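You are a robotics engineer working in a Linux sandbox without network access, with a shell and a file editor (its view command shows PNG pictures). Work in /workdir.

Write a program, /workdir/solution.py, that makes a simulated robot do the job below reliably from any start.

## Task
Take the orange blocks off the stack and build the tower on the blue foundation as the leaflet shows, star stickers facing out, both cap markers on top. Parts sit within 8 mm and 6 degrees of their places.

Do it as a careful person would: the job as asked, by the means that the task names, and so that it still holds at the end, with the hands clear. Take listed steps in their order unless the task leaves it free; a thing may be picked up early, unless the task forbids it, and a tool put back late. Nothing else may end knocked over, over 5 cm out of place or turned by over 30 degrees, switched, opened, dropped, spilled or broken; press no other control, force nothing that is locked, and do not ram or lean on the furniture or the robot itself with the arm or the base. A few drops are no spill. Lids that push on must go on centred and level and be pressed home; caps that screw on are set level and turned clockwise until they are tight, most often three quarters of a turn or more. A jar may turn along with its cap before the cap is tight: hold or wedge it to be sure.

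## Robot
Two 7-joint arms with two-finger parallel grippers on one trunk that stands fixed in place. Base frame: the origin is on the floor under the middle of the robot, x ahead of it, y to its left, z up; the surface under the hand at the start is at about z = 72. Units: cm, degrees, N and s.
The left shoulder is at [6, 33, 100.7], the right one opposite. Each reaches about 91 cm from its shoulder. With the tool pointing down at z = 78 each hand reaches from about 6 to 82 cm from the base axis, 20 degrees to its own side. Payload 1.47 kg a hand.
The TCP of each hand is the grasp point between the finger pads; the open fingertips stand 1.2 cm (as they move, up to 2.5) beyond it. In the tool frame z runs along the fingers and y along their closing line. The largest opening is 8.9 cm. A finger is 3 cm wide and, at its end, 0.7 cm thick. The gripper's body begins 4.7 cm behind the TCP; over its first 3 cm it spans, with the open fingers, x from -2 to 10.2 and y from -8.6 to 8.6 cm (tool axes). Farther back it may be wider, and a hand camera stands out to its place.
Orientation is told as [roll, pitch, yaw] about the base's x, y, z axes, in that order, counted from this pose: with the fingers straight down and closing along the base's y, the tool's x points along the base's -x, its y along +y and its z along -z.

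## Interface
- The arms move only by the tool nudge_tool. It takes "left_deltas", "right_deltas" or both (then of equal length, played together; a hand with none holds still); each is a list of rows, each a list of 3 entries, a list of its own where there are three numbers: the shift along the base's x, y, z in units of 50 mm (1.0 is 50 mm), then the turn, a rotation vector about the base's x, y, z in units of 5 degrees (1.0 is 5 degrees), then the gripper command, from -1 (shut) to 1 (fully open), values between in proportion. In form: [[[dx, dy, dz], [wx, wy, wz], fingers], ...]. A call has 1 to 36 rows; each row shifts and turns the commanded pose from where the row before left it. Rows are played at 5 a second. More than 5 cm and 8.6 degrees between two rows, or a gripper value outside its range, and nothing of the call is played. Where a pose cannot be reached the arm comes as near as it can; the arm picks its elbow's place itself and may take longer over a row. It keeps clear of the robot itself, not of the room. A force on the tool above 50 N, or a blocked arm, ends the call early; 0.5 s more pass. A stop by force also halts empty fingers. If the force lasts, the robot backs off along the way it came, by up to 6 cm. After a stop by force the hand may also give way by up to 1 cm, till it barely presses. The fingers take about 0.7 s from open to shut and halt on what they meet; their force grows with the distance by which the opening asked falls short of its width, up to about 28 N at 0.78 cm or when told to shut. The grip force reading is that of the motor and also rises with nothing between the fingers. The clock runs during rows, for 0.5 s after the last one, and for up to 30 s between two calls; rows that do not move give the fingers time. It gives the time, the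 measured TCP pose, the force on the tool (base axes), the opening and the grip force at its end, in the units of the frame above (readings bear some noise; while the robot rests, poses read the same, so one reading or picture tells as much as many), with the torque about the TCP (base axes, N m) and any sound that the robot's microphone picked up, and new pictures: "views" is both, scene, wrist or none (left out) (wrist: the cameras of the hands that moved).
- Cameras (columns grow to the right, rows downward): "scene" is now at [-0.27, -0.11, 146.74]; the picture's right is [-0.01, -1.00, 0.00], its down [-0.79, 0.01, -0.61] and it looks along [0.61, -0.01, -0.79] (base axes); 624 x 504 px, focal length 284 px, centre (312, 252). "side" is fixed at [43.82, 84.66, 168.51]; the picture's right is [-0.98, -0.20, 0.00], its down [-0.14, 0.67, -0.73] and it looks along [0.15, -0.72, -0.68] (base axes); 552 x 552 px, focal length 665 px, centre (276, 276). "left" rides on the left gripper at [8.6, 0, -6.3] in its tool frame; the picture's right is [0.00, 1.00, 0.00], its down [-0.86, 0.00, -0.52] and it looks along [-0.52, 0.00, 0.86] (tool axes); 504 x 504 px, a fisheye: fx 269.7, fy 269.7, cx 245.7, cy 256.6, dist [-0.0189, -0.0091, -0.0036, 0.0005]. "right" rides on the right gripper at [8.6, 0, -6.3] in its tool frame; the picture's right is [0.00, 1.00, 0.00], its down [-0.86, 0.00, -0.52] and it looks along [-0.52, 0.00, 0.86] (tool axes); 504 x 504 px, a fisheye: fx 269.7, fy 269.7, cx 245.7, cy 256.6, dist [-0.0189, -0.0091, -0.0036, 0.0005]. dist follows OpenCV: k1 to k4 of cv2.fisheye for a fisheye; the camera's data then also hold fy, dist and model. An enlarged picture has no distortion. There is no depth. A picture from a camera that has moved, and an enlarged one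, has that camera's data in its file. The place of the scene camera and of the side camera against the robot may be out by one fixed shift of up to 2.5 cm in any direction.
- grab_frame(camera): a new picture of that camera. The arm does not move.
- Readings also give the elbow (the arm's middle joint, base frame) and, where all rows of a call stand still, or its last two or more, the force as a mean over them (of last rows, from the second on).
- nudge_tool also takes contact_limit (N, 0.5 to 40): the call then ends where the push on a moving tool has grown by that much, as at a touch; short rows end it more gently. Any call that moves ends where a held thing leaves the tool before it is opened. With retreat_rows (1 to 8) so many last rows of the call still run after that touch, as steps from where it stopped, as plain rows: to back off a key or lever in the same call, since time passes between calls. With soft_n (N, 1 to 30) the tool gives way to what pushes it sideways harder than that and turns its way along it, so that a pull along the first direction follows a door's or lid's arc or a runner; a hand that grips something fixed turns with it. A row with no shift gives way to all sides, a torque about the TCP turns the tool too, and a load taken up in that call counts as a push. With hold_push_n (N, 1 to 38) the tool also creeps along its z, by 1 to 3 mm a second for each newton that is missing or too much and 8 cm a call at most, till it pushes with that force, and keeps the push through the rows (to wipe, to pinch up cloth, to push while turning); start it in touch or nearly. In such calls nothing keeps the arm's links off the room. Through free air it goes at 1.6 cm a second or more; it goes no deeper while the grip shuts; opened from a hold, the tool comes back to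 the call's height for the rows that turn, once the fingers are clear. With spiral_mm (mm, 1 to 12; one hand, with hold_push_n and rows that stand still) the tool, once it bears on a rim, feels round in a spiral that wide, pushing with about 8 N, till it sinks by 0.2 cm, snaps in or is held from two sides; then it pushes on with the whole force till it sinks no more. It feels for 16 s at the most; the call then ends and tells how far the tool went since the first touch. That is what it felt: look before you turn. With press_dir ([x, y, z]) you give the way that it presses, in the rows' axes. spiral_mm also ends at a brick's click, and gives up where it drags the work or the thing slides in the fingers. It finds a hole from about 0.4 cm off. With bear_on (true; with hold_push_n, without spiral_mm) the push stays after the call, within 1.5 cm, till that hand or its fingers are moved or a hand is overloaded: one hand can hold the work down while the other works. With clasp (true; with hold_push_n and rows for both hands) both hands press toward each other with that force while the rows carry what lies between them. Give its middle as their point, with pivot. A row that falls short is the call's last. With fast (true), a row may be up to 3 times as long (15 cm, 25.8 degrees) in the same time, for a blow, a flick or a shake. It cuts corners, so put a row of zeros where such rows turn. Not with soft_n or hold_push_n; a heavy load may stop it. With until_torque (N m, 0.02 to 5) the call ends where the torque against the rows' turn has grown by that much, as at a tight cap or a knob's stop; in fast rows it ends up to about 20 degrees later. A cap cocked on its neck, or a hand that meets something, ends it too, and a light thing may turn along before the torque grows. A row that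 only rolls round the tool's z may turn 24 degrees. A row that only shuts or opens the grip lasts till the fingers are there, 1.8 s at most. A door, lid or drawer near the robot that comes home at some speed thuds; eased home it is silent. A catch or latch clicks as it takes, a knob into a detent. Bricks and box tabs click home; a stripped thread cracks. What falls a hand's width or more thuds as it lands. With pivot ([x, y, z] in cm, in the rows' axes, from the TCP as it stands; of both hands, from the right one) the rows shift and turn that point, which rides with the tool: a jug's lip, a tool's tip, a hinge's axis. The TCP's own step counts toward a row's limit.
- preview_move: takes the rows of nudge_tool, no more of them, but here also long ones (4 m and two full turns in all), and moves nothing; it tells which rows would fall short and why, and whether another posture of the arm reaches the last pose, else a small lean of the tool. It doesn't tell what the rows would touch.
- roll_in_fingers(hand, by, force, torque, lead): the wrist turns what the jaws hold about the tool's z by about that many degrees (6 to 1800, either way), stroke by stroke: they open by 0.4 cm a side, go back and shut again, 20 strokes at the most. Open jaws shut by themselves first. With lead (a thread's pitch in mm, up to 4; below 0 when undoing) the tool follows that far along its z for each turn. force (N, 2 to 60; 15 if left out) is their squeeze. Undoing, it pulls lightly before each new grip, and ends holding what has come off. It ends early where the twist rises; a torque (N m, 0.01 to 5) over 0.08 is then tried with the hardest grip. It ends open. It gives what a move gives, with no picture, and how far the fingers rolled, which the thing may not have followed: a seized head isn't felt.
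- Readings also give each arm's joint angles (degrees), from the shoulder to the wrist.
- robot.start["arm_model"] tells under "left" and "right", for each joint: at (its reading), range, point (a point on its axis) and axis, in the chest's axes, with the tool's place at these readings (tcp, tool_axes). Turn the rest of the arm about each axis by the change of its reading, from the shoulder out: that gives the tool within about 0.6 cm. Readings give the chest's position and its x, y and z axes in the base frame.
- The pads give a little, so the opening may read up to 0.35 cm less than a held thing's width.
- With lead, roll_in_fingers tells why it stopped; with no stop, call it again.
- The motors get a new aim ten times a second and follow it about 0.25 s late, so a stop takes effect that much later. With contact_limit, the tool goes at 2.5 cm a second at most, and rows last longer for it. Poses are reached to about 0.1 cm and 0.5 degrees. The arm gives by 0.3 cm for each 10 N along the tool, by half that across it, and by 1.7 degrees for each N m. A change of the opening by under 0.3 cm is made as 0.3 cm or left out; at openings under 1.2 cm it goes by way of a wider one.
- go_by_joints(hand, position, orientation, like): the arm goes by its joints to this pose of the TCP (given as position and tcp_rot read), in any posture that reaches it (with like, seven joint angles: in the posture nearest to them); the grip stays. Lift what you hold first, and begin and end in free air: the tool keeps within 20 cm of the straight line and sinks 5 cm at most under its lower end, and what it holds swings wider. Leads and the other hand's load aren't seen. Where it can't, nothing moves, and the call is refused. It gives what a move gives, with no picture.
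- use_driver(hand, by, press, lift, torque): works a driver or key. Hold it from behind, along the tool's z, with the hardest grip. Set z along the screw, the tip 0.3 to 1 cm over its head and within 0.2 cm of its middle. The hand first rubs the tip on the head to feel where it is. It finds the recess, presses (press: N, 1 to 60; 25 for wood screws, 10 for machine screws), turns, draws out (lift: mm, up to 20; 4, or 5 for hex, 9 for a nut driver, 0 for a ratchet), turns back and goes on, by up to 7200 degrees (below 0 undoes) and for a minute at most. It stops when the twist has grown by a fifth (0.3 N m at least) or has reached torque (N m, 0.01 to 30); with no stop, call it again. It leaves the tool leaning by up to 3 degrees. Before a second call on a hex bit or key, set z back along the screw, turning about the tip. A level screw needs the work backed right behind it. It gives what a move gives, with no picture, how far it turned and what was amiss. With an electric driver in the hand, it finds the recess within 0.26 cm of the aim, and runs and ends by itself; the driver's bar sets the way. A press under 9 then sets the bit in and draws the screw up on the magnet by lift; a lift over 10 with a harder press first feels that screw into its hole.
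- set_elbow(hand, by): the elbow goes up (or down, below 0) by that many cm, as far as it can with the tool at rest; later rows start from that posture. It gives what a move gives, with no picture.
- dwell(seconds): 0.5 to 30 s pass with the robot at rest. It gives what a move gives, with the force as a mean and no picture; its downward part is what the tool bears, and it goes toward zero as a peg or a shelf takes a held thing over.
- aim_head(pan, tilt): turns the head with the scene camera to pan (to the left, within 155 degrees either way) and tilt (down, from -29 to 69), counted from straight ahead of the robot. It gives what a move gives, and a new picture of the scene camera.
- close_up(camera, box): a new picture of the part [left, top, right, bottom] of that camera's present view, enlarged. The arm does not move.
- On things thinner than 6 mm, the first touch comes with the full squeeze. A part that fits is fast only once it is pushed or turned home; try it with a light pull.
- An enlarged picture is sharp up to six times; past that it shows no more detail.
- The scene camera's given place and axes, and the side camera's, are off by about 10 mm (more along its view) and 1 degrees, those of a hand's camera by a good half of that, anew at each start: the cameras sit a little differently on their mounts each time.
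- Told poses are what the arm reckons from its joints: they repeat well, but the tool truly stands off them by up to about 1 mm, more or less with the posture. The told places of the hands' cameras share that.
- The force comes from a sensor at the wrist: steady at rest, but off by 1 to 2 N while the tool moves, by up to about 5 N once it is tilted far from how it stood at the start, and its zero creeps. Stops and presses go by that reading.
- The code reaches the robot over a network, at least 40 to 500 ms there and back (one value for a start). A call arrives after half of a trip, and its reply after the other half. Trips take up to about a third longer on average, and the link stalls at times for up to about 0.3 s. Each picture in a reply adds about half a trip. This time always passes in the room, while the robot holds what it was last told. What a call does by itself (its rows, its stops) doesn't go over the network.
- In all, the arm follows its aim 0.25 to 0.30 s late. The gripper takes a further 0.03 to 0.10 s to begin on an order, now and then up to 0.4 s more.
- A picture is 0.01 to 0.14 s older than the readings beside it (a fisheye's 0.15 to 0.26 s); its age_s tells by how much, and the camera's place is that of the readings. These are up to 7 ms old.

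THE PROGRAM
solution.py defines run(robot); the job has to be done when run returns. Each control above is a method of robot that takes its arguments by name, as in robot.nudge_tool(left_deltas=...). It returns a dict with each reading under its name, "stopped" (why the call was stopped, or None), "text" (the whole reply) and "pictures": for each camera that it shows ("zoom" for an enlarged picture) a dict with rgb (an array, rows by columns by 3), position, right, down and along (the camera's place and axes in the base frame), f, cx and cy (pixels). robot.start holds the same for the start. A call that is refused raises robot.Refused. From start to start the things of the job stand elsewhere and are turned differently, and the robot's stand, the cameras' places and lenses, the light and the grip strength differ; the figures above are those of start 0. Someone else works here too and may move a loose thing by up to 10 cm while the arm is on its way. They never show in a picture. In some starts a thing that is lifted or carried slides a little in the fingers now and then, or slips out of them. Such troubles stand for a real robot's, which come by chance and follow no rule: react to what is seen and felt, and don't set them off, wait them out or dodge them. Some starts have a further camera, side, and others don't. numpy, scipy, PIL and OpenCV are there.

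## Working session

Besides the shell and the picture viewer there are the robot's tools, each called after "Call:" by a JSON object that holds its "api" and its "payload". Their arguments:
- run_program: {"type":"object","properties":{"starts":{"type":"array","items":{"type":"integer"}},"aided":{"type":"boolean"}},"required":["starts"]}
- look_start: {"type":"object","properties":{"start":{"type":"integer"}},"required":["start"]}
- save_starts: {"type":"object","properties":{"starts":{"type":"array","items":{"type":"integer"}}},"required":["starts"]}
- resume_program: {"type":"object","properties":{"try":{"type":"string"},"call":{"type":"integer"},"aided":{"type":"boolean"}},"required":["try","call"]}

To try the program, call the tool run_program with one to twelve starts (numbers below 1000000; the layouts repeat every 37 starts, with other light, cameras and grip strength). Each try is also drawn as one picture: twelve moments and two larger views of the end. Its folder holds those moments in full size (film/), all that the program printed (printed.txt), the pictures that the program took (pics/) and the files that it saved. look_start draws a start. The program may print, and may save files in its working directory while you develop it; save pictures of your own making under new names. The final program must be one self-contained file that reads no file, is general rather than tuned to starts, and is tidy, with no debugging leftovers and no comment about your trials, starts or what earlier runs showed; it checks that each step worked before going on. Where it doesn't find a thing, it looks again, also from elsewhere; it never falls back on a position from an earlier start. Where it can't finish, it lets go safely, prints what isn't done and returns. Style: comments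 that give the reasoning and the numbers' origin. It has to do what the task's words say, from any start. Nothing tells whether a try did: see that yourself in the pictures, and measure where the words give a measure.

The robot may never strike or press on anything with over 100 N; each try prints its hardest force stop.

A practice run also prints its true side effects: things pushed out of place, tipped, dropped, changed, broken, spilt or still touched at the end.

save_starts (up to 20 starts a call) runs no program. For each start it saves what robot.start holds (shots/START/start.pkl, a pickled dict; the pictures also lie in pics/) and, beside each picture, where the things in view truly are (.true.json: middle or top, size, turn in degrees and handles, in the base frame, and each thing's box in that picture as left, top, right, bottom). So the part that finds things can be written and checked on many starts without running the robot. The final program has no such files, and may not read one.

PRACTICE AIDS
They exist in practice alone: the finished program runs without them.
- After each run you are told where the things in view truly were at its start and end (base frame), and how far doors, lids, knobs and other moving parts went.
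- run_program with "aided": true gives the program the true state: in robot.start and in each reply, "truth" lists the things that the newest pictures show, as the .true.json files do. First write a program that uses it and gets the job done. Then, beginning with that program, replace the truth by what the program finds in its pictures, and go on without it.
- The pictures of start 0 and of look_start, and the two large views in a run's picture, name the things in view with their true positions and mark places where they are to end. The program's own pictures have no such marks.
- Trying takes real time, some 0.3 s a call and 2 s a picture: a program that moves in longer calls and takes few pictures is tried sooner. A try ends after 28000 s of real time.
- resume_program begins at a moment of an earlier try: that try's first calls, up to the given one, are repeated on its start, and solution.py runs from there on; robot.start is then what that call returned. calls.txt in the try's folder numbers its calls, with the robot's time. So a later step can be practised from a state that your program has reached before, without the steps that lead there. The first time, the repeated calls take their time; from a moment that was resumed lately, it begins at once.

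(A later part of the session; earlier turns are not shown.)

```bash
cd /workdir && cat src/25_arm.py src/40_plan.py
```

```text
# ---------------------------------------------------------------- moving an arm

OPEN = 8.9                       # the largest opening of the jaws
BRISK, STEADY, SLOW = 4.0, 3.0, 0.8      # cm per row: empty, carrying, and close to things


class Arm:
    """One arm, with its latest readings."""

    def __init__(self, robot, hand):
        self.robot, self.hand, self.reach = robot, hand, Reach(robot.start, hand)
        self.load = self.held = None     # the part in the fingers, and its pose in the tool frame
        self.note(robot.start)
        self.aim = self.T            # the commanded pose, from which the next rows count
        self.opening = OPEN          # the commanded opening

    def note(self, reply):
        tilt = Rotation.from_euler('xyz', reply[f'{self.hand}_tcp_rot'], degrees=True).as_matrix()
        self.T = pose(tilt @ DOWN, reply[f'{self.hand}_position'])
        self.gap = reply[f'{self.hand}_finger_gap']
        self.angles = np.array(reply[f'{self.hand}_joint angles'], float)
        if self.load:
            self.load.T = self.T @ self.held

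    def settle(self, aim):
        """The tool scatters round its aim by 0.1 cm and 0.5 degrees; only a clear miss is taken over in full."""
        distance, angle = difference(aim, self.T)
        self.aim = between(aim, self.T, 1.0 if distance > 0.5 or angle > 2 else 0.25)

    def play(self, poses, **options):
        """One call through the given poses. Returns why it was stopped, or None."""
        poses = [self.aim, *poses]
        fingers = float(np.clip(2 * self.opening / OPEN - 1, -1, 1))
        rows = [[((B[:3, 3] - A[:3, 3]) / 5).tolist(), (turn_vector(B[:3, :3] @ A[:3, :3].T) / 5).tolist(), fingers]
                for A, B in itertools.pairwise(poses)]
        reply = self.robot.nudge_tool(**{f'{self.hand}_deltas': rows}, **options)
        self.note(reply)
        aim = poses[-1]
        if reply['stopped']:         # the command then stays where the tool got to on its way
            passed = [between(A, B, share) for A, B in itertools.pairwise(poses) for share in np.linspace(0, 1, 9)]
            aim = min(passed, key=lambda P: np.dot(difference(P, self.T), (1, 0.3)))
        self.settle(aim)
        if self.load and (self.gap < CAP_WALL / 2 or 'left the tool' in (reply['stopped'] or '')):
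            kind, self.load = self.load.kind, None
            raise Trouble(f'a {kind} slipped out of the {self.hand} hand')
        return reply['stopped']

    def through(self, poses):
        """One call through free air."""
        stopped = self.play(poses)
        if stopped:
            raise Trouble(f'the {self.hand} arm was stopped: {stopped}')
        distance, angle = difference(self.T, poses[-1])
        if distance > 1.5 or angle > 4:
            raise Trouble(f'the {self.hand} arm fell short by {distance:.1f} cm and {angle:.0f} degrees')

    def follow(self, path, speed):
        for piece in timed(path, speed):
            self.through(piece[1:])

    def swing(self, angles):
        """Goes by the joints to a posture. Returns whether it got there."""
        goal = self.reach.joints.forward(angles)[0]
        try:
            reply = self.robot.go_by_joints(
                hand=self.hand, position=goal[:3, 3].tolist(), like=angles.tolist(),
                orientation=Rotation.from_matrix(goal[:3, :3] @ DOWN).as_euler('xyz', degrees=True).tolist())
        except self.robot.Refused:
            return False
        self.note(reply)
        self.settle(goal)
        return not reply['stopped']

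    def legs(self, goals, step):
        """Poses along straight legs from the commanded pose through the goals."""
        poses = []
        for A, B in itertools.pairwise([self.aim, *goals]):
            count = int(max(np.multiply(difference(A, B), (1, 0.5))) / step) + 1
            poses += [between(A, B, k / count) for k in range(1, count + 1)]
        return poses if len(poses) <= 36 else self.legs(goals, 1.2 * step)

    def feel(self, goals, force):
        """Goes through nearby poses and stops at a touch of that force. Returns why it stopped, or None."""
        return self.play(self.legs(goals, 0.45), contact_limit=force)     # guarded rows go 0.5 cm at most

    def glide(self, goals, speed=SLOW):
        """Goes through nearby poses in free air."""
        self.through(self.legs(goals, speed))

    def jaws(self, opening):
        self.opening = opening
        self.play([self.aim] * 2)    # the first row lasts till the fingers are there, the second lets them settle


# ---------------------------------------------------------------- the leaflet, and how to get a part to its place

class Slot:
    """A place in the tower, in the foundation's frame."""

    def __init__(self, name, kind, x, y, layer, yaw=0, starred=False):
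        self.name, self.kind, self.starred = name, kind, starred
        self.T = upright(x * PITCH, y * PITCH, PLATE + layer * LAYER, yaw)
        self.period = 360 if starred else 180 if kind == 'block' else 90      # turns that leave the part the same
        self.part = None

    def holds(self, part):
        """Whether a part sits here, to within the task's 8 mm and 6 degrees."""
        if (part.kind, part.starred) != (self.kind, self.starred) or not part.plate or part.plate.kind != 'foundation':
            return False
        miss = inverse(part.plate.T @ self.T) @ part.T
        return np.linalg.norm(miss[:3, 3]) < 0.8 and abs(wrap(yaw_of(miss), self.period)) < 6


def tower_steps():
    """The leaflet's steps 2 to 6, with x to the right and y to the back. Half a turn leaves the tower the same."""
    return [[Slot(f'step 2, block {n + 1}', 'block', x, 0, 0, 90) for n, x in enumerate((-1.5, -0.5, 0.5, 1.5))],
            [Slot(f'step 3, block {n + 1}', 'block', x, 0.5, 1) for n, x in enumerate((-1, 1))],
            [Slot(f'step 4, block {n + 1}', 'block', x, -0.5, 1) for n, x in enumerate((-1, 1))],
            [Slot('step 5, back starred block', 'block', 0, 0.5, 2, 180, True),
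             Slot('step 5, front starred block', 'block', 0, -0.5, 2, 0, True)],
            [Slot('step 6, back cap', 'cap', -0.5, 0.5, 3), Slot('step 6, front cap', 'cap', 0.5, -0.5, 3)]]


UNSEAT = STUD_HEIGHT + 1.2       # a lift that takes a part off its studs, or the fingers off a part
HOVER = STUD_HEIGHT + 1.7        # where a carried part waits over its place, with room for a slide in the fingers
SWING = 10.0                     # a lift that lets a block, taken lying on its side, swing down under the fingers
FALLEN = 40.0                    # tilted by more than this, a part is first set up again
MARGINS = (1.6, 1.1, 0.6)        # room round a carried part: as planned, and what may be given up on the way
RELAY_COST = 10.0                # a set-down on the way weighs about as much as a very steep lean
# A way to hold a part: the tool's pose in the part's frame, the shift in it that takes the fingers off,
# and how far the hand goes straight up or down with the part.
GRIP = np.dtype([('T', float, (4, 4)), ('off', float, 3), ('lift', float), ('lean', float), ('width', float), ('opening', float)])


def grips_on(places, depth, leans, width, opening, fallen=False, swings=False):
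    """Grips from both sides at some places: poses whose z points out of the part, and x along the closing line.

    The hand may lean about that line. A stud tapers, so a leaning pad bears on it with its lowest corner alone,
    and that corner goes to the place. In a hole the corner goes this deep, and the 3 cm wide finger is centred.
    Each grip comes twice: as the part is taken, and as it is set down, by when it may have swung into line.
    """
    def grip(place, lean, lift):
        R, angle = turn([lean, 0, 0]) @ turn([0, 0, -90]) @ DOWN, np.radians(abs(lean) + 1e-6)
        aside = np.sign(lean) * (depth * np.tan(angle) - min(depth / np.tan(angle), 3 * np.cos(angle))) / 2
        T = place @ pose(R, (0, aside, -depth) - R @ (-1.5 * np.sign(lean), 0, fingertip(width)))
        return T, -5 * T[:3, 2] if fallen else UNSEAT * place[:3, 2], SWING if fallen else lift, lean, width, opening

    return np.array([[grip(place, lean, UNSEAT), grip(place, 0 if swings else lean, HOVER)] for lean in leans
                     for place in [place @ upright(0, 0, 0, side) for place in places for side in (0, 180)]], GRIP)


def cap_walls(height, wall):
    return [upright(0, 0, 0, yaw) @ upright((BODY['cap'][0] - wall) / 2, 0, height) for yaw in (0, 90, 180, 270)]


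# The jaws close along a block's length, so that its weight does not turn it between the pads.
STUDS = [upright(x, 0, LAYER + 0.35) for x in (-PITCH / 2, PITCH / 2)]
GRIPS = {'block': grips_on(STUDS, 0, (-20, -10, 0, 12, 20, 30, 40, 50, 60), STUD_WIDTH, 7.4),
         'cap': grips_on(cap_walls(BODY['cap'][2], CAP_WALL), 2.9, (-20, -10, 0, 10, 20, 30, 40), CAP_WALL, 3.4)}
# A fallen part is taken by whatever faces up or aside. A block on its end is taken across its upper stud.
UNDERSIDE = pose(turn([180, 0, 0]))
ACROSS = grips_on([stud @ upright(0, 0, 0, 90) for stud in STUDS], 0, (-60, -50, 50, 60), STUD_WIDTH, 7.4, True, True)
FALLEN_GRIPS = {
    'block': np.vstack([grips_on(STUDS, 0, (-60, -50, -40, -20, 0, 20, 40, 50, 60), STUD_WIDTH, 7.4, True, True),
                        ACROSS[abs(ACROSS['T'][:, 0, 0, 3]) > PITCH / 2],
                        grips_on([UNDERSIDE], 2.0, (-50, -40, -20, 0, 20, 40, 50), PITCH - SOCKET, 7.4, True, True)]),
    'cap': np.vstack([grips_on(cap_walls(BODY['cap'][2], CAP_WALL), 2.3, (-55, -40, -25, 0, 25, 40, 55), CAP_WALL, 3.4, True),
                      grips_on([UNDERSIDE @ wall for wall in cap_walls(0, 1.05)], 2.0, (-50, -35, -20, 0, 20, 35, 50), 1.05, 3.4, True)])}


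def stand_off(T, grip):
    """The tool's pose just clear of a part that lies at T."""
    return T @ shifted(grip['T'], grip['off'])


class Spot:
    """Where a part is to be set down: on a plate's studs (pose in the plate's frame) or on the table."""

    def __init__(self, plate, T, slot=None, tip=0.0, roll=0.0):
        self.plate, self.local, self.slot = plate, T, slot
        self.tip = tip               # beyond the arm's reach a block comes in tipped up by this, its near edge first
        self.roll = roll             # a part that is laid on its side is let go this far short, and falls the rest

    def seated(self):
        return self.local if self.plate is None else self.plate.T @ self.local

    def released(self):
        edge = upright(-np.sign(self.tip) * BODY['block'][0] / 2, 0, 0)
        return self.seated() @ edge @ pose(turn([self.roll, -self.tip, 0])) @ inverse(edge)

    def receive(self, part):
        """Notes that the part now sits here. Returns the slot that this fills, if any."""
        part.T, part.plate, part.handled = self.seated(), self.plate, True
        if self.slot:
            self.slot.part = part
        return self.slot


class Carry:
    """One hand takes one part, in one grip, to one spot."""

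    def __init__(self, hand, part, grips, spot):
        self.hand, self.part, self.spot = hand, part, spot
        self.grip, self.hold = grips
        self.rough = self.grip['lift'] == SWING      # then it is not known just how the part hangs, or how it will lie
        self.posture = None          # the joint angles to begin with, at the perch over the part


class Planner:
    def __init__(self, world, reach):
        self.world, self.reach = world, reach
        self.steps = tower_steps()
        self.slots = [slot for step in self.steps for slot in step]
        self.failed = []             # carries that came to nothing; other grips are then preferred

    def recount(self):
        for slot in self.slots:
            slot.part = next((part for part in self.world.parts if slot.holds(part)), None)

    def open_step(self):
        return next((step for step in self.steps if not all(slot.part for slot in step)), None)

    def loose(self, kind):
        """The parts of a kind that are not yet in the tower."""
        return [part for part in self.world.parts if part.kind == kind and part not in [slot.part for slot in self.slots]]

    # ---- one carry

    def sidestep(self, part, T):
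        """A small shift away from the parts that stand right beside this pose, to go up or down clear of them."""
        away = np.zeros(2)
        size = np.array(BODY[part.kind][:2]) / 2
        for other in self.world.parts if tilt_of(T) < 30 else ():
            if other is not part and other.kind in GRIPS and abs(other.T[2, 3] - T[2, 3]) < LAYER / 2:
                relative = inverse(T) @ other.T
                gap = abs(relative[:2, 3]) - size - abs(relative[:2, :2]) @ BODY[other.kind][:2] / 2
                if gap.max() < 1.5 and gap.min() < -2:
                    away[gap.argmax()] -= np.sign(relative[gap.argmax(), 3])
        return np.r_[T[:2, :2] @ np.sign(away) * 1.6, 0]

    def strain(self, hand, part, grips, T, obstacles):
        """For each grip, how near the arm is to its full stretch with the part at pose T; infinite where it won't do."""
        reach, tools, off, opening = self.reach[hand], T @ grips['T'], stand_off(T, grips), grips['opening'].max()
        over = shifted(tools, np.outer(grips['lift'], (0, 0, 1)))
        spare = np.min([reach.spare(poses) for poses in (tools, off, over, shifted(over, self.sidestep(part, T)))], 0)
        good = (spare >= 0) & (tools[:, 2, 2] < -0.3)
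        for poses in (tools, off) if tilt_of(T) > 5 else (tools,):
            if good.any():
                good[good] = (reach.clear(poses[good], body_points(opening), obstacles, 0.8) &
                              reach.clear(poses[good], finger_points(opening), obstacles, 0.1))
        return np.where(good, np.maximum(3 - spare, 0), np.inf)

    def errand(self, carry, held, spot):
        """For a part held at this pose in the tool frame: the hover beside the spot, the load's hull, the obstacles."""
        part, hold = carry.part, carry.hold
        hover = shifted(spot.released() @ inverse(held), self.sidestep(part, spot.seated()) + (0, 0, hold['lift']))
        hull = [apply(T, part.skin()) for T in ([held, inverse(carry.grip['T'])] if carry.rough else [held])]
        return hover, np.vstack([hand_points(hold['width']), *hull]), self.world.obstacles(part)

    def options(self, part, T, spots):
        """Carries of the part from pose T to any of the spots, as (cost, carry), the cheapest first."""
        grips, obstacles, found = (GRIPS if tilt_of(T) < FALLEN else FALLEN_GRIPS)[part.kind], self.world.obstacles(part), []
        # A block that comes in tipped leans over its near end, so nothing may stand there.
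        ends = grid([-BODY['block'][0] / 2, BODY['block'][0] / 2], [0], [LAYER])
        spots = [spot for spot in spots if not spot.plate or (obstacles.leave_room(part, spot.seated()) and (
            not spot.tip or obstacles.lift_needed(apply(spot.released(), ends), 0.05) < 0))]
        # A lean toward the camera's side brings it near to things, and a steep one leaves the pads little hold.
        lean = grips['lean'][:, 0]
        awkward = np.where(lean < 0, 2 - lean / 5, (lean > 0) * 1.5 + lean / 12 + (lean > 50) * 6)
        for hand in HANDS:
            taking = awkward + self.strain(hand, part, grips[:, 0], T, obstacles)
            taking += sum(4 * (grips[:, 0] == carry.grip) for carry in self.failed if (carry.hand, carry.part) == (hand, part))
            usable, taking = grips[np.isfinite(taking)], taking[np.isfinite(taking)]
            for spot in spots if len(usable) else ():
                goal = spot.released()
                cost = taking + self.strain(hand, part, usable[:, 1], goal, obstacles) + 1.5 * abs(spot.tip) + 10 * bool(spot.tip)
                rolls = self.reach[hand].wrist(np.array([T, goal]) @ usable['T'])[1] % 360
                cost = cost + abs(rolls[:, 1] - rolls[:, 0]) / 60 + np.linalg.norm(goal[:2, 3] - T[:2, 3]) / 25
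                found += [(cost[k], Carry(hand, part, usable[k], spot)) for k in np.flatnonzero(np.isfinite(cost))]
        return sorted(found, key=lambda option: option[0])

    def works(self, carry, T):
        """Whether the arm gets through the whole carry, from its perch before to its perch after, in some posture."""
        reach, grip, hold, goal = self.reach[carry.hand], carry.grip, carry.hold, carry.spot.released()
        hover, hull, obstacles = self.errand(carry, inverse(hold['T']), carry.spot)
        grasp, release = T @ grip['T'], goal @ hold['T']
        lifted = shifted(grasp, self.sidestep(carry.part, T) + (0, 0, grip['lift']))
        ways = [next(reach.routes(reach.perch(P, self.world.obstacles()), off, hand_points(grip['opening']), obstacles, 1.0, 3.0), None)
                for P, off in ((grasp, stand_off(T, grip)), (raised(release, 9), stand_off(goal, hold)))]
        if ways[0] is None or ways[1] is None:
            return False
        for path in itertools.islice(reach.routes(lifted, hover, hull, obstacles, MARGINS[0], 1.5), 0, 12, 4):
            chain = np.vstack([along(ways[0]), [grasp], along(path), [release], along(ways[1][::-1])])
            carry.posture, room = reach.joints.posture(chain, obstacles)
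            if room > 0.3:
                return True
        return False

    def best(self, part, T, spots):
        """The cheapest carry that also has a free path, with its cost. Past the first few, only some are tried."""
        options = self.options(part, T, spots)
        return next(((cost, carry) for cost, carry in options[:8] + options[8::len(options) // 12 + 1] if self.works(carry, T)),
                    (np.inf, None))

    # ---- places to set a part down

    def goals(self, slot, tips=(0,)):
        return [Spot(self.world.foundation, slot.T @ upright(0, 0, 0, yaw), slot, tip)
                for yaw in range(0, 360, slot.period) for tip in tips]

    def resting_spots(self, part):
        """Free studs where a part can wait, other than a place that the leaflet keeps for a part to come."""
        kept = [self.world.foundation.T @ slot.T for slot in self.slots]
        return [Spot(plate, T) for plate, T in self.world.seats(part)
                if min(difference(plate.T @ T, other)[0] for other in kept + [part.T]) > 1]

    def table_spots(self, part, roll=0, yaws=range(0, 360, 45)):
        """Free places on the table, for a part that is rolled by this angle about its length.

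        The table stands square to the robot, so it surely fills the rectangle round the things that stand on it.
        """
        feet = np.vstack([apply(other.T, other.skin())[:, :2] for other in self.world.parts
                          if other.plate is None and other.kind != 'leaflet'])
        low, high = feet.min(0), feet.max(0)
        poses = np.array([upright(x, y, 0, yaw) for x, y, yaw in grid(*map(np.arange, low, high, (5, 5)), yaws)])
        poses = poses @ pose(turn([roll, 0, 0]))
        points = apply(poses, part.skin())
        free = self.world.obstacles(part).lift_needed(points * (1, 1, 0) + (0, 0, TABLE + 3.1), 3.0) < 0
        free &= ((points[..., :2] > low) & (points[..., :2] < high)).all((1, 2))
        return [Spot(None, raised(T, TABLE - points[..., 2].min()), roll=25 * np.sign(roll)) for T in poses[free]]

    def refuges(self, carry, origin):
        """Spots where a hand could get rid of its load: where it came from, or else the nearest."""
        part = carry.part
        spots = sorted(self.resting_spots(part) + self.table_spots(part), key=lambda spot: np.dot(difference(spot.seated(), part.T), (1, 0.2)))
        return (spot for spot in origin + spots if self.within_reach(carry, spot))

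    def within_reach(self, carry, spot):
        obstacles = self.world.obstacles(carry.part)
        return np.isfinite(self.strain(carry.hand, carry.part, np.array([carry.hold]), spot.released(), obstacles)[0])

    # ---- the order of the work

    def plan(self, parts, slot):
        """The first carry on the cheapest way of getting any of the parts into the slot, with that way's cost."""
        for tips in ((0,), (4, -4, 8, -8, 12, -12, 16, -16, 20, -20))[:2 if slot.kind == 'block' else 1]:
            spots = self.goals(slot, tips)
            cost, carry = min((self.best(part, part.T, spots) for part in parts), key=lambda option: option[0])
            relays = []
            for part in parts if cost > RELAY_COST + 5 + 1.5 * tips[0] else ():
                for rest in self.resting_spots(part):
                    second = self.options(part, rest.seated(), spots)
                    first = self.options(part, part.T, [rest]) if second else []
                    if first:
                        relays.append((first[0][0] + second[0][0] + RELAY_COST, part, rest))
            for estimate, part, rest in sorted(relays, key=lambda relay: relay[0])[:10]:
                if estimate < cost:
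                    first, second = self.best(part, part.T, [rest]), self.best(part, rest.seated(), spots)
                    if first[0] + second[0] + RELAY_COST < cost:
                        cost, carry = first[0] + second[0] + RELAY_COST, first[1]
            if carry:
                break
        return cost, carry

    def fill(self, slot):
        """The plan for a slot. Parts that were moved before go first, then the stack from the top."""
        rank = {part: 99 if part.plate is not self.world.stack or part.handled else round(part.T[2, 3] / LAYER)
                for part in self.loose(slot.kind)
                if part.starred == slot.starred and not part.astray() and not self.world.covered(part)}
        for level in sorted(set(rank.values()), reverse=True):
            cost, carry = self.plan([part for part in rank if rank[part] == level], slot)
            if carry:
                return cost, carry
        return np.inf, None

    @contextlib.contextmanager
    def in_thought(self):
        """Whatever is done to the world and the slots in here is undone again."""
        parts = list(self.world.parts)
        saved = [(thing, dict(vars(thing))) for thing in parts + self.slots]
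        try:
            yield
        finally:
            self.world.parts = parts
            for thing, state in saved:
                vars(thing).update(state)

    def rehearse(self, order):
        """What it would cost to fill these slots in this order."""
        total = 0.0
        with self.in_thought():
            for slot in order:
                for _ in range(3):
                    cost, carry = self.fill(slot)
                    if carry is None or carry.spot.receive(carry.part):
                        break
                    total += RELAY_COST + 5
                total += min(cost, 100)
        return total

    def rescue(self):
        """A carry that brings a cap out from where the finished tower would hide it, if there is such a cap."""
        goals = [goal for slot in self.slots if slot.kind == 'cap' and not slot.part for goal in self.goals(slot)]
        for cap in [cap for cap in self.loose('cap') if not cap.astray()]:
            spots = []
            with self.in_thought():
                self.world.parts += [Part('block', self.world.foundation.T @ slot.T) for slot in self.slots
                                     if slot.kind == 'block' and not slot.part]
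                if self.best(cap, cap.T, goals)[1] is None:
                    spots = [(self.best(cap, spot.seated(), goals)[0], spot) for spot in self.table_spots(cap, yaws=[0])]
            for cost, spot in sorted(spots, key=lambda option: option[0]):
                turned = [Spot(None, spot.local @ upright(0, 0, 0, yaw)) for yaw in (0, 90, 180, 270)]
                carry = self.best(cap, cap.T, turned)[1] if np.isfinite(cost) else None
                if carry:
                    return carry
        return None

    def tidy(self, part, slot):
        """A carry for a part that lies astray or in the tower's way: into the slot if it belongs there, else aside.

        A fallen part that can't be set up at once is first laid on its side, where a hand can then get at its top.
        """
        fits = (part.kind, part.starred) == (slot.kind, slot.starred) and tilt_of(part.T) < FALLEN
        carry = self.plan([part], slot)[1] if fits else None
        studs = [spot for spot in self.resting_spots(part) if spot.plate is self.world.stack and spot.local[2, 3] < LAYER]
        carry = carry or self.best(part, part.T, studs + self.table_spots(part))[1]
        if carry or tilt_of(part.T) < FALLEN:
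            return carry
        grips, obstacles = FALLEN_GRIPS[part.kind][:, 0], self.world.obstacles(part)
        from_top = grips[grips['T'][:, 2, 2] < 0]
        return self.best(part, part.T, [
            spot for spot in self.table_spots(part, 90) + self.table_spots(part, -90)
            if any((self.strain(hand, part, from_top, spot.seated(), obstacles) == 0).sum() > 2 for hand in HANDS)])[1]

    def next_carry(self):
        """What to do next, in the leaflet's order; None if the tower stands or no way is found."""
        step = self.open_step()
        if step is None:
            return None
        if not any(slot.part for slot in step) and self.rehearse(step[::-1]) < self.rehearse(step):
            step.reverse()
        slot = next(slot for slot in step if not slot.part)
        strays = [part for kind in GRIPS for part in self.loose(kind)
                  if (part.astray() or part.plate is self.world.foundation) and not self.world.covered(part)]
        for part in sorted(strays, key=lambda part: -part.middle()[2]):
            carry = self.tidy(part, slot)
            if carry:
                return carry
        return (slot.kind == 'block' and self.rescue()) or self.fill(slot)[1]
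```

```bash
cd /workdir && cat src/50_job.py
```

```text
# ---------------------------------------------------------------- the job

def tool_pose(arm, x, y, z, camera_side, lean):
    """The left hand with its camera to that side (a bearing) and its fingers leaning that way; the right mirrors it."""
    side = np.sign(arm.reach.shoulder[1])
    return pose(turn([0, 0, side * camera_side + 180]) @ turn([0, lean, 0]) @ DOWN, (x, side * y, z))


PARKED = (34, 44, 126, -60, 45)          # out of the other arm's way, with the middle of the table in view
# High views of the whole table. The hand turns widely between them, which shows how its camera sits.
ROUND = (PARKED, (42, 44, 124, 120, 0), (44, 44, 124, 0, 35), (44, 16, 124, -40, 40), (46, 8, 124, -90, 0))
OTHER_ROUND = ((30, 52, 124, -30, 35), (52, 42, 124, -70, 40), (58, 30, 124, 30, 25), (56, 10, 124, -60, 20),
               (36, 18, 124, 0, 15))
SLIDE_PER_GAP = 4.0                      # the stud's taper: the jaws close by 1 mm as it slides out by 4 mm
MOST_CARRIES = 45                        # twelve parts, with ample room for relays and mishaps


class Job:
    def __init__(self, robot):
        self.arms = {hand: Arm(robot, hand) for hand in HANDS}
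        self.world = World()
        self.eyes = Eyes(robot, self.world, self.arms)
        self.planner = Planner(self.world, {hand: arm.reach for hand, arm in self.arms.items()})
        self.rounds = itertools.cycle((ROUND, OTHER_ROUND))

    # ---- getting about

    def other(self, arm):
        return self.arms[other_hand(arm.hand)]

    def go(self, arm, goal):
        """Takes an empty hand to a pose along a free path."""
        if max(difference(arm.aim, goal)) > 1:
            path = arm.reach.route(arm.angles, arm.aim, goal, hand_points(arm.opening), self.world.obstacles(), 1.0, 3.0)
            if path is None:
                raise Trouble(f'the {arm.hand} hand has no free path')
            arm.follow(path, BRISK)

    def rise(self, arm):
        """Takes an empty hand up over everything; where no path seems free, by feeling its way."""
        perch = arm.reach.perch(arm.aim, self.world.obstacles())
        try:
            self.go(arm, perch)
        except Trouble:
            arm.feel([perch], 10)

    def travel(self, arm, goal, posture=None):
        """Takes an empty hand up, over by its joints, and down to a pose, so that it arrives in a chosen posture."""
        obstacles, joints = self.world.obstacles(), arm.reach.joints
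        self.rise(arm)
        if posture is None:
            posture = joints.postures(arm.reach.perch(goal, obstacles), [0])[0]
        home = joints.postures(tool_pose(arm, 42, 36, 128, 0, 0), [0])[0]
        # A wide swing can be refused, as the tool would stray too far from the straight line; smaller ones are not.
        for stops in ([posture], [(arm.angles + posture) / 2, posture], [home, posture]):
            if all(joints.clear_between(arm.angles, stop, obstacles) and arm.swing(stop) for stop in stops):
                return self.go(arm, goal)
        raise Trouble(f'the {arm.hand} arm cannot change its posture')

    def park(self, arm):
        goal = tool_pose(arm, *PARKED)
        if max(difference(arm.aim, goal)) > 3:
            self.travel(arm, goal)

    def viewpoint(self, arm, T):
        """From just off a part, the hand backs away along its fingers to see more of it, as far as there is room."""
        poses = shifted([T] * 3, np.outer((4.5, 3.0, 1.5), -T[:3, 2]))
        good = (arm.reach.spare(poses) > 0) & arm.reach.clear(poses, body_points(OPEN), self.world.obstacles(), 1.0)
        return poses[good.argmax()] if good.any() else T

    # ---- looking

    def look_round(self, places):
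        views = []
        for arm in self.arms.values():
            self.park(self.other(arm))
            if arm.opening < OPEN:
                self.rise(arm)
                arm.jaws(OPEN)
            for place in places:
                with contextlib.suppress(Trouble):           # the other views will do
                    self.travel(arm, tool_pose(arm, *place))
                    views.append(self.eyes.look(arm))
        return views

    def survey(self, doubtful=()):
        """Looks over the whole table, and again from other places while something does not show."""
        for places in itertools.islice(self.rounds, 3):
            views = self.look_round(places)
            doubtful = self.eyes.review(views, doubtful) if self.eyes.calibrated else self.eyes.discover(views)
            if not doubtful:
                break
        self.planner.recount()
        for part in doubtful:
            print(f'A {part.kind} is nowhere to be seen.')
        if not self.eyes.calibrated or any(part.kind not in GRIPS for part in doubtful):
            raise GiveUp('the kit was not found')
        self.world.note_walls()

    def look_close(self, arm):
        """Views from a hand and from the parked one. Only the first tells exactly where things are for that hand."""
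        views = [self.eyes.look(arm), self.eyes.look(self.other(arm))]
        views[1].slack *= 8
        return views

    # ---- one carry

    def confirm(self, views, part):
        """Measures a thing from near by. Returns whether it is still where it was."""
        expected = part.T
        if not self.eyes.confirm(views, part):
            raise Trouble(f'the {part.kind} does not show where it should')
        return near(expected, part.T, 1.5, 8)

    def take(self, arm, carry):
        """Grips the part and lifts it clear."""
        part, grip = carry.part, carry.grip
        self.park(self.other(arm))
        self.rise(arm)
        arm.opening = grip['opening']
        self.travel(arm, self.viewpoint(arm, stand_off(part.T, grip)), carry.posture)
        if abs(arm.gap - arm.opening) > 0.3:
            arm.jaws(arm.opening)
        if not self.confirm(self.look_close(arm), part):
            raise Trouble(f'the {part.kind} has been moved')
        touched = arm.feel([stand_off(part.T, grip), part.T @ grip['T']], 7)
        if not touched:
            arm.jaws(0)
        if touched or abs(arm.gap - grip['width']) > 0.45:
            arm.jaws(grip['opening'])
            arm.glide([stand_off(part.T, grip)])
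            raise Trouble(f'the grip on a {part.kind} failed')
        sidestep, first_gap = self.planner.sidestep(part, part.T), arm.gap
        arm.load, arm.held, part.plate = part, inverse(arm.T) @ part.T, None
        arm.glide([raised(arm.aim, grip['lift'])])
        if carry.rough:
            arm.held = inverse(carry.hold['T'])
        else:
            slide = SLIDE_PER_GAP * max(first_gap - arm.gap, 0)
            arm.held = inverse(arm.T) @ raised(part.T, -slide)
            arm.glide([raised(arm.aim, slide), shifted(arm.aim, sidestep + (0, 0, slide))])

    def bring(self, arm, carry, spot):
        """Carries the load to just beside and over the spot."""
        hover, hull, obstacles = self.planner.errand(carry, arm.held, spot)
        if near(arm.aim, hover, 4, 8):
            return arm.glide([hover])
        paths = (arm.reach.route(arm.angles, arm.aim, hover, hull, obstacles, margin, 1.5) for margin in MARGINS)
        path = next((path for path in paths if path is not None), None)
        if path is None:
            raise Trouble(f'the {carry.part.kind} has no free path')
        arm.follow(path, STEADY)

    def seat(self, arm, carry, spot):
        """Measures the load and its spot, and lowers it by touch till it sits down."""
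        part = carry.part
        # A socket takes a stud from 6 mm off. Should it ride on the stud twice all the same, places round it are tried.
        for offset in ((0, 0), (0, 0), (0.8, 0), (-0.8, 0), (0, 0.8), (0, -0.8)):
            self.bring(arm, carry, spot)
            views = self.look_close(arm)
            still = not spot.plate or self.confirm(views, spot.plate)
            if not self.eyes.check_grip(views, arm):
                raise Trouble(f'the {part.kind} has turned in the fingers')
            if not still and not self.planner.within_reach(carry, spot):
                raise Trouble(f'the {spot.plate.kind} has been moved out of reach')
            if still:
                goal = shifted(spot.released() @ inverse(arm.held), spot.seated()[:3, :2] @ offset)
                touched = arm.feel([raised(goal, HOVER), raised(goal, -2)], 5)
                height = arm.T[2, 3] - goal[2, 3]
                if touched and height < STUD_HEIGHT / 2:
                    return
                arm.glide([raised(arm.aim, max(HOVER - height, 1))])
        raise Trouble(f'the {part.kind} does not sit down')

    def let_go(self, arm, hold, spot):
        part, arm.load = arm.load, None
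        arm.jaws(OPEN if spot.tip else hold['opening'])
        spot.receive(part)
        off = shifted(arm.aim, (part.T if spot.tip else spot.released())[:3, :3] @ hold['off'])
        arm.glide([off, self.viewpoint(arm, off)], 1.2)

    def put(self, arm, carry, spot):
        """Sets the load down on a spot, lets go, and checks how it stands."""
        if carry.rough:
            self.bring(arm, carry, spot)
            arm.feel([spot.released() @ carry.hold['T']], 4)
            return self.let_go(arm, carry.hold, spot)
        self.seat(arm, carry, spot)
        self.let_go(arm, carry.hold, spot)
        if not self.confirm(self.look_close(arm), carry.part) or (spot.slot and not spot.slot.holds(carry.part)):
            raise Trouble(f'the {carry.part.kind} does not stand as it should')

    def unload(self, arm, carry, origin):
        """Sets a load down that can't go on: on a free spot if there is a way, else gently on whatever is below."""
        for spot in itertools.islice(self.planner.refuges(carry, origin), 4):
            if arm.load:
                with contextlib.suppress(Trouble):
                    self.put(arm, carry, spot)
        if arm.load:
            with contextlib.suppress(Trouble):
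                arm.feel([raised(arm.aim, TABLE - arm.aim[2, 3])], 5)
            arm.load = None
            arm.jaws(carry.hold['opening'])

    def carry_out(self, carry):
        """Makes one carry, and then looks over the whole table if anything is in doubt or a step is finished."""
        arm, part, plates = self.arms[carry.hand], carry.part, (self.world.stack, self.world.foundation)
        origin = [] if part.astray() else [Spot(part.plate, inverse(part.plate.T) @ part.T if part.plate else part.T)]
        step, doubtful = self.planner.open_step(), [part] if carry.rough else []
        try:
            self.take(arm, carry)
            self.put(arm, carry, carry.spot)
        except Trouble as trouble:
            print(f'Looking again, as {trouble}.')
            self.planner.failed.append(carry)
            doubtful = [part]
            if arm.load:
                self.unload(arm, carry, origin)
        # A close view suits the hand that took it, but its errors of a millimetre or two must not add up.
        for plate in filter(self.world.unmoved, plates):
            self.world.move(plate, self.world.surveyed[plate])
        if doubtful or step is not self.planner.open_step() or not all(map(self.world.unmoved, plates)):
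            self.survey(doubtful)

    def build(self):
        """Works till a look over the whole table shows the finished tower, or leaves no way to go on."""
        self.survey()
        for _ in range(MOST_CARRIES):
            if self.planner.open_step() is None:
                return
            carry = self.planner.next_carry()
            if carry is None:
                self.survey()
                carry = self.planner.next_carry()
            if carry is None:
                return
            self.carry_out(carry)


def run(robot):
    job = Job(robot)
    try:
        job.build()
    except (GiveUp, Trouble, robot.Refused) as why:
        print(f'Stopping, as {why}.')
    for arm in job.arms.values():
        with contextlib.suppress(Trouble, robot.Refused):
            job.park(arm)
    undone = [slot.name for slot in job.planner.slots if not slot.part]
    print('Not done: ' + '; '.join(undone) + '.' if undone else 'The tower stands as the leaflet shows.')
```

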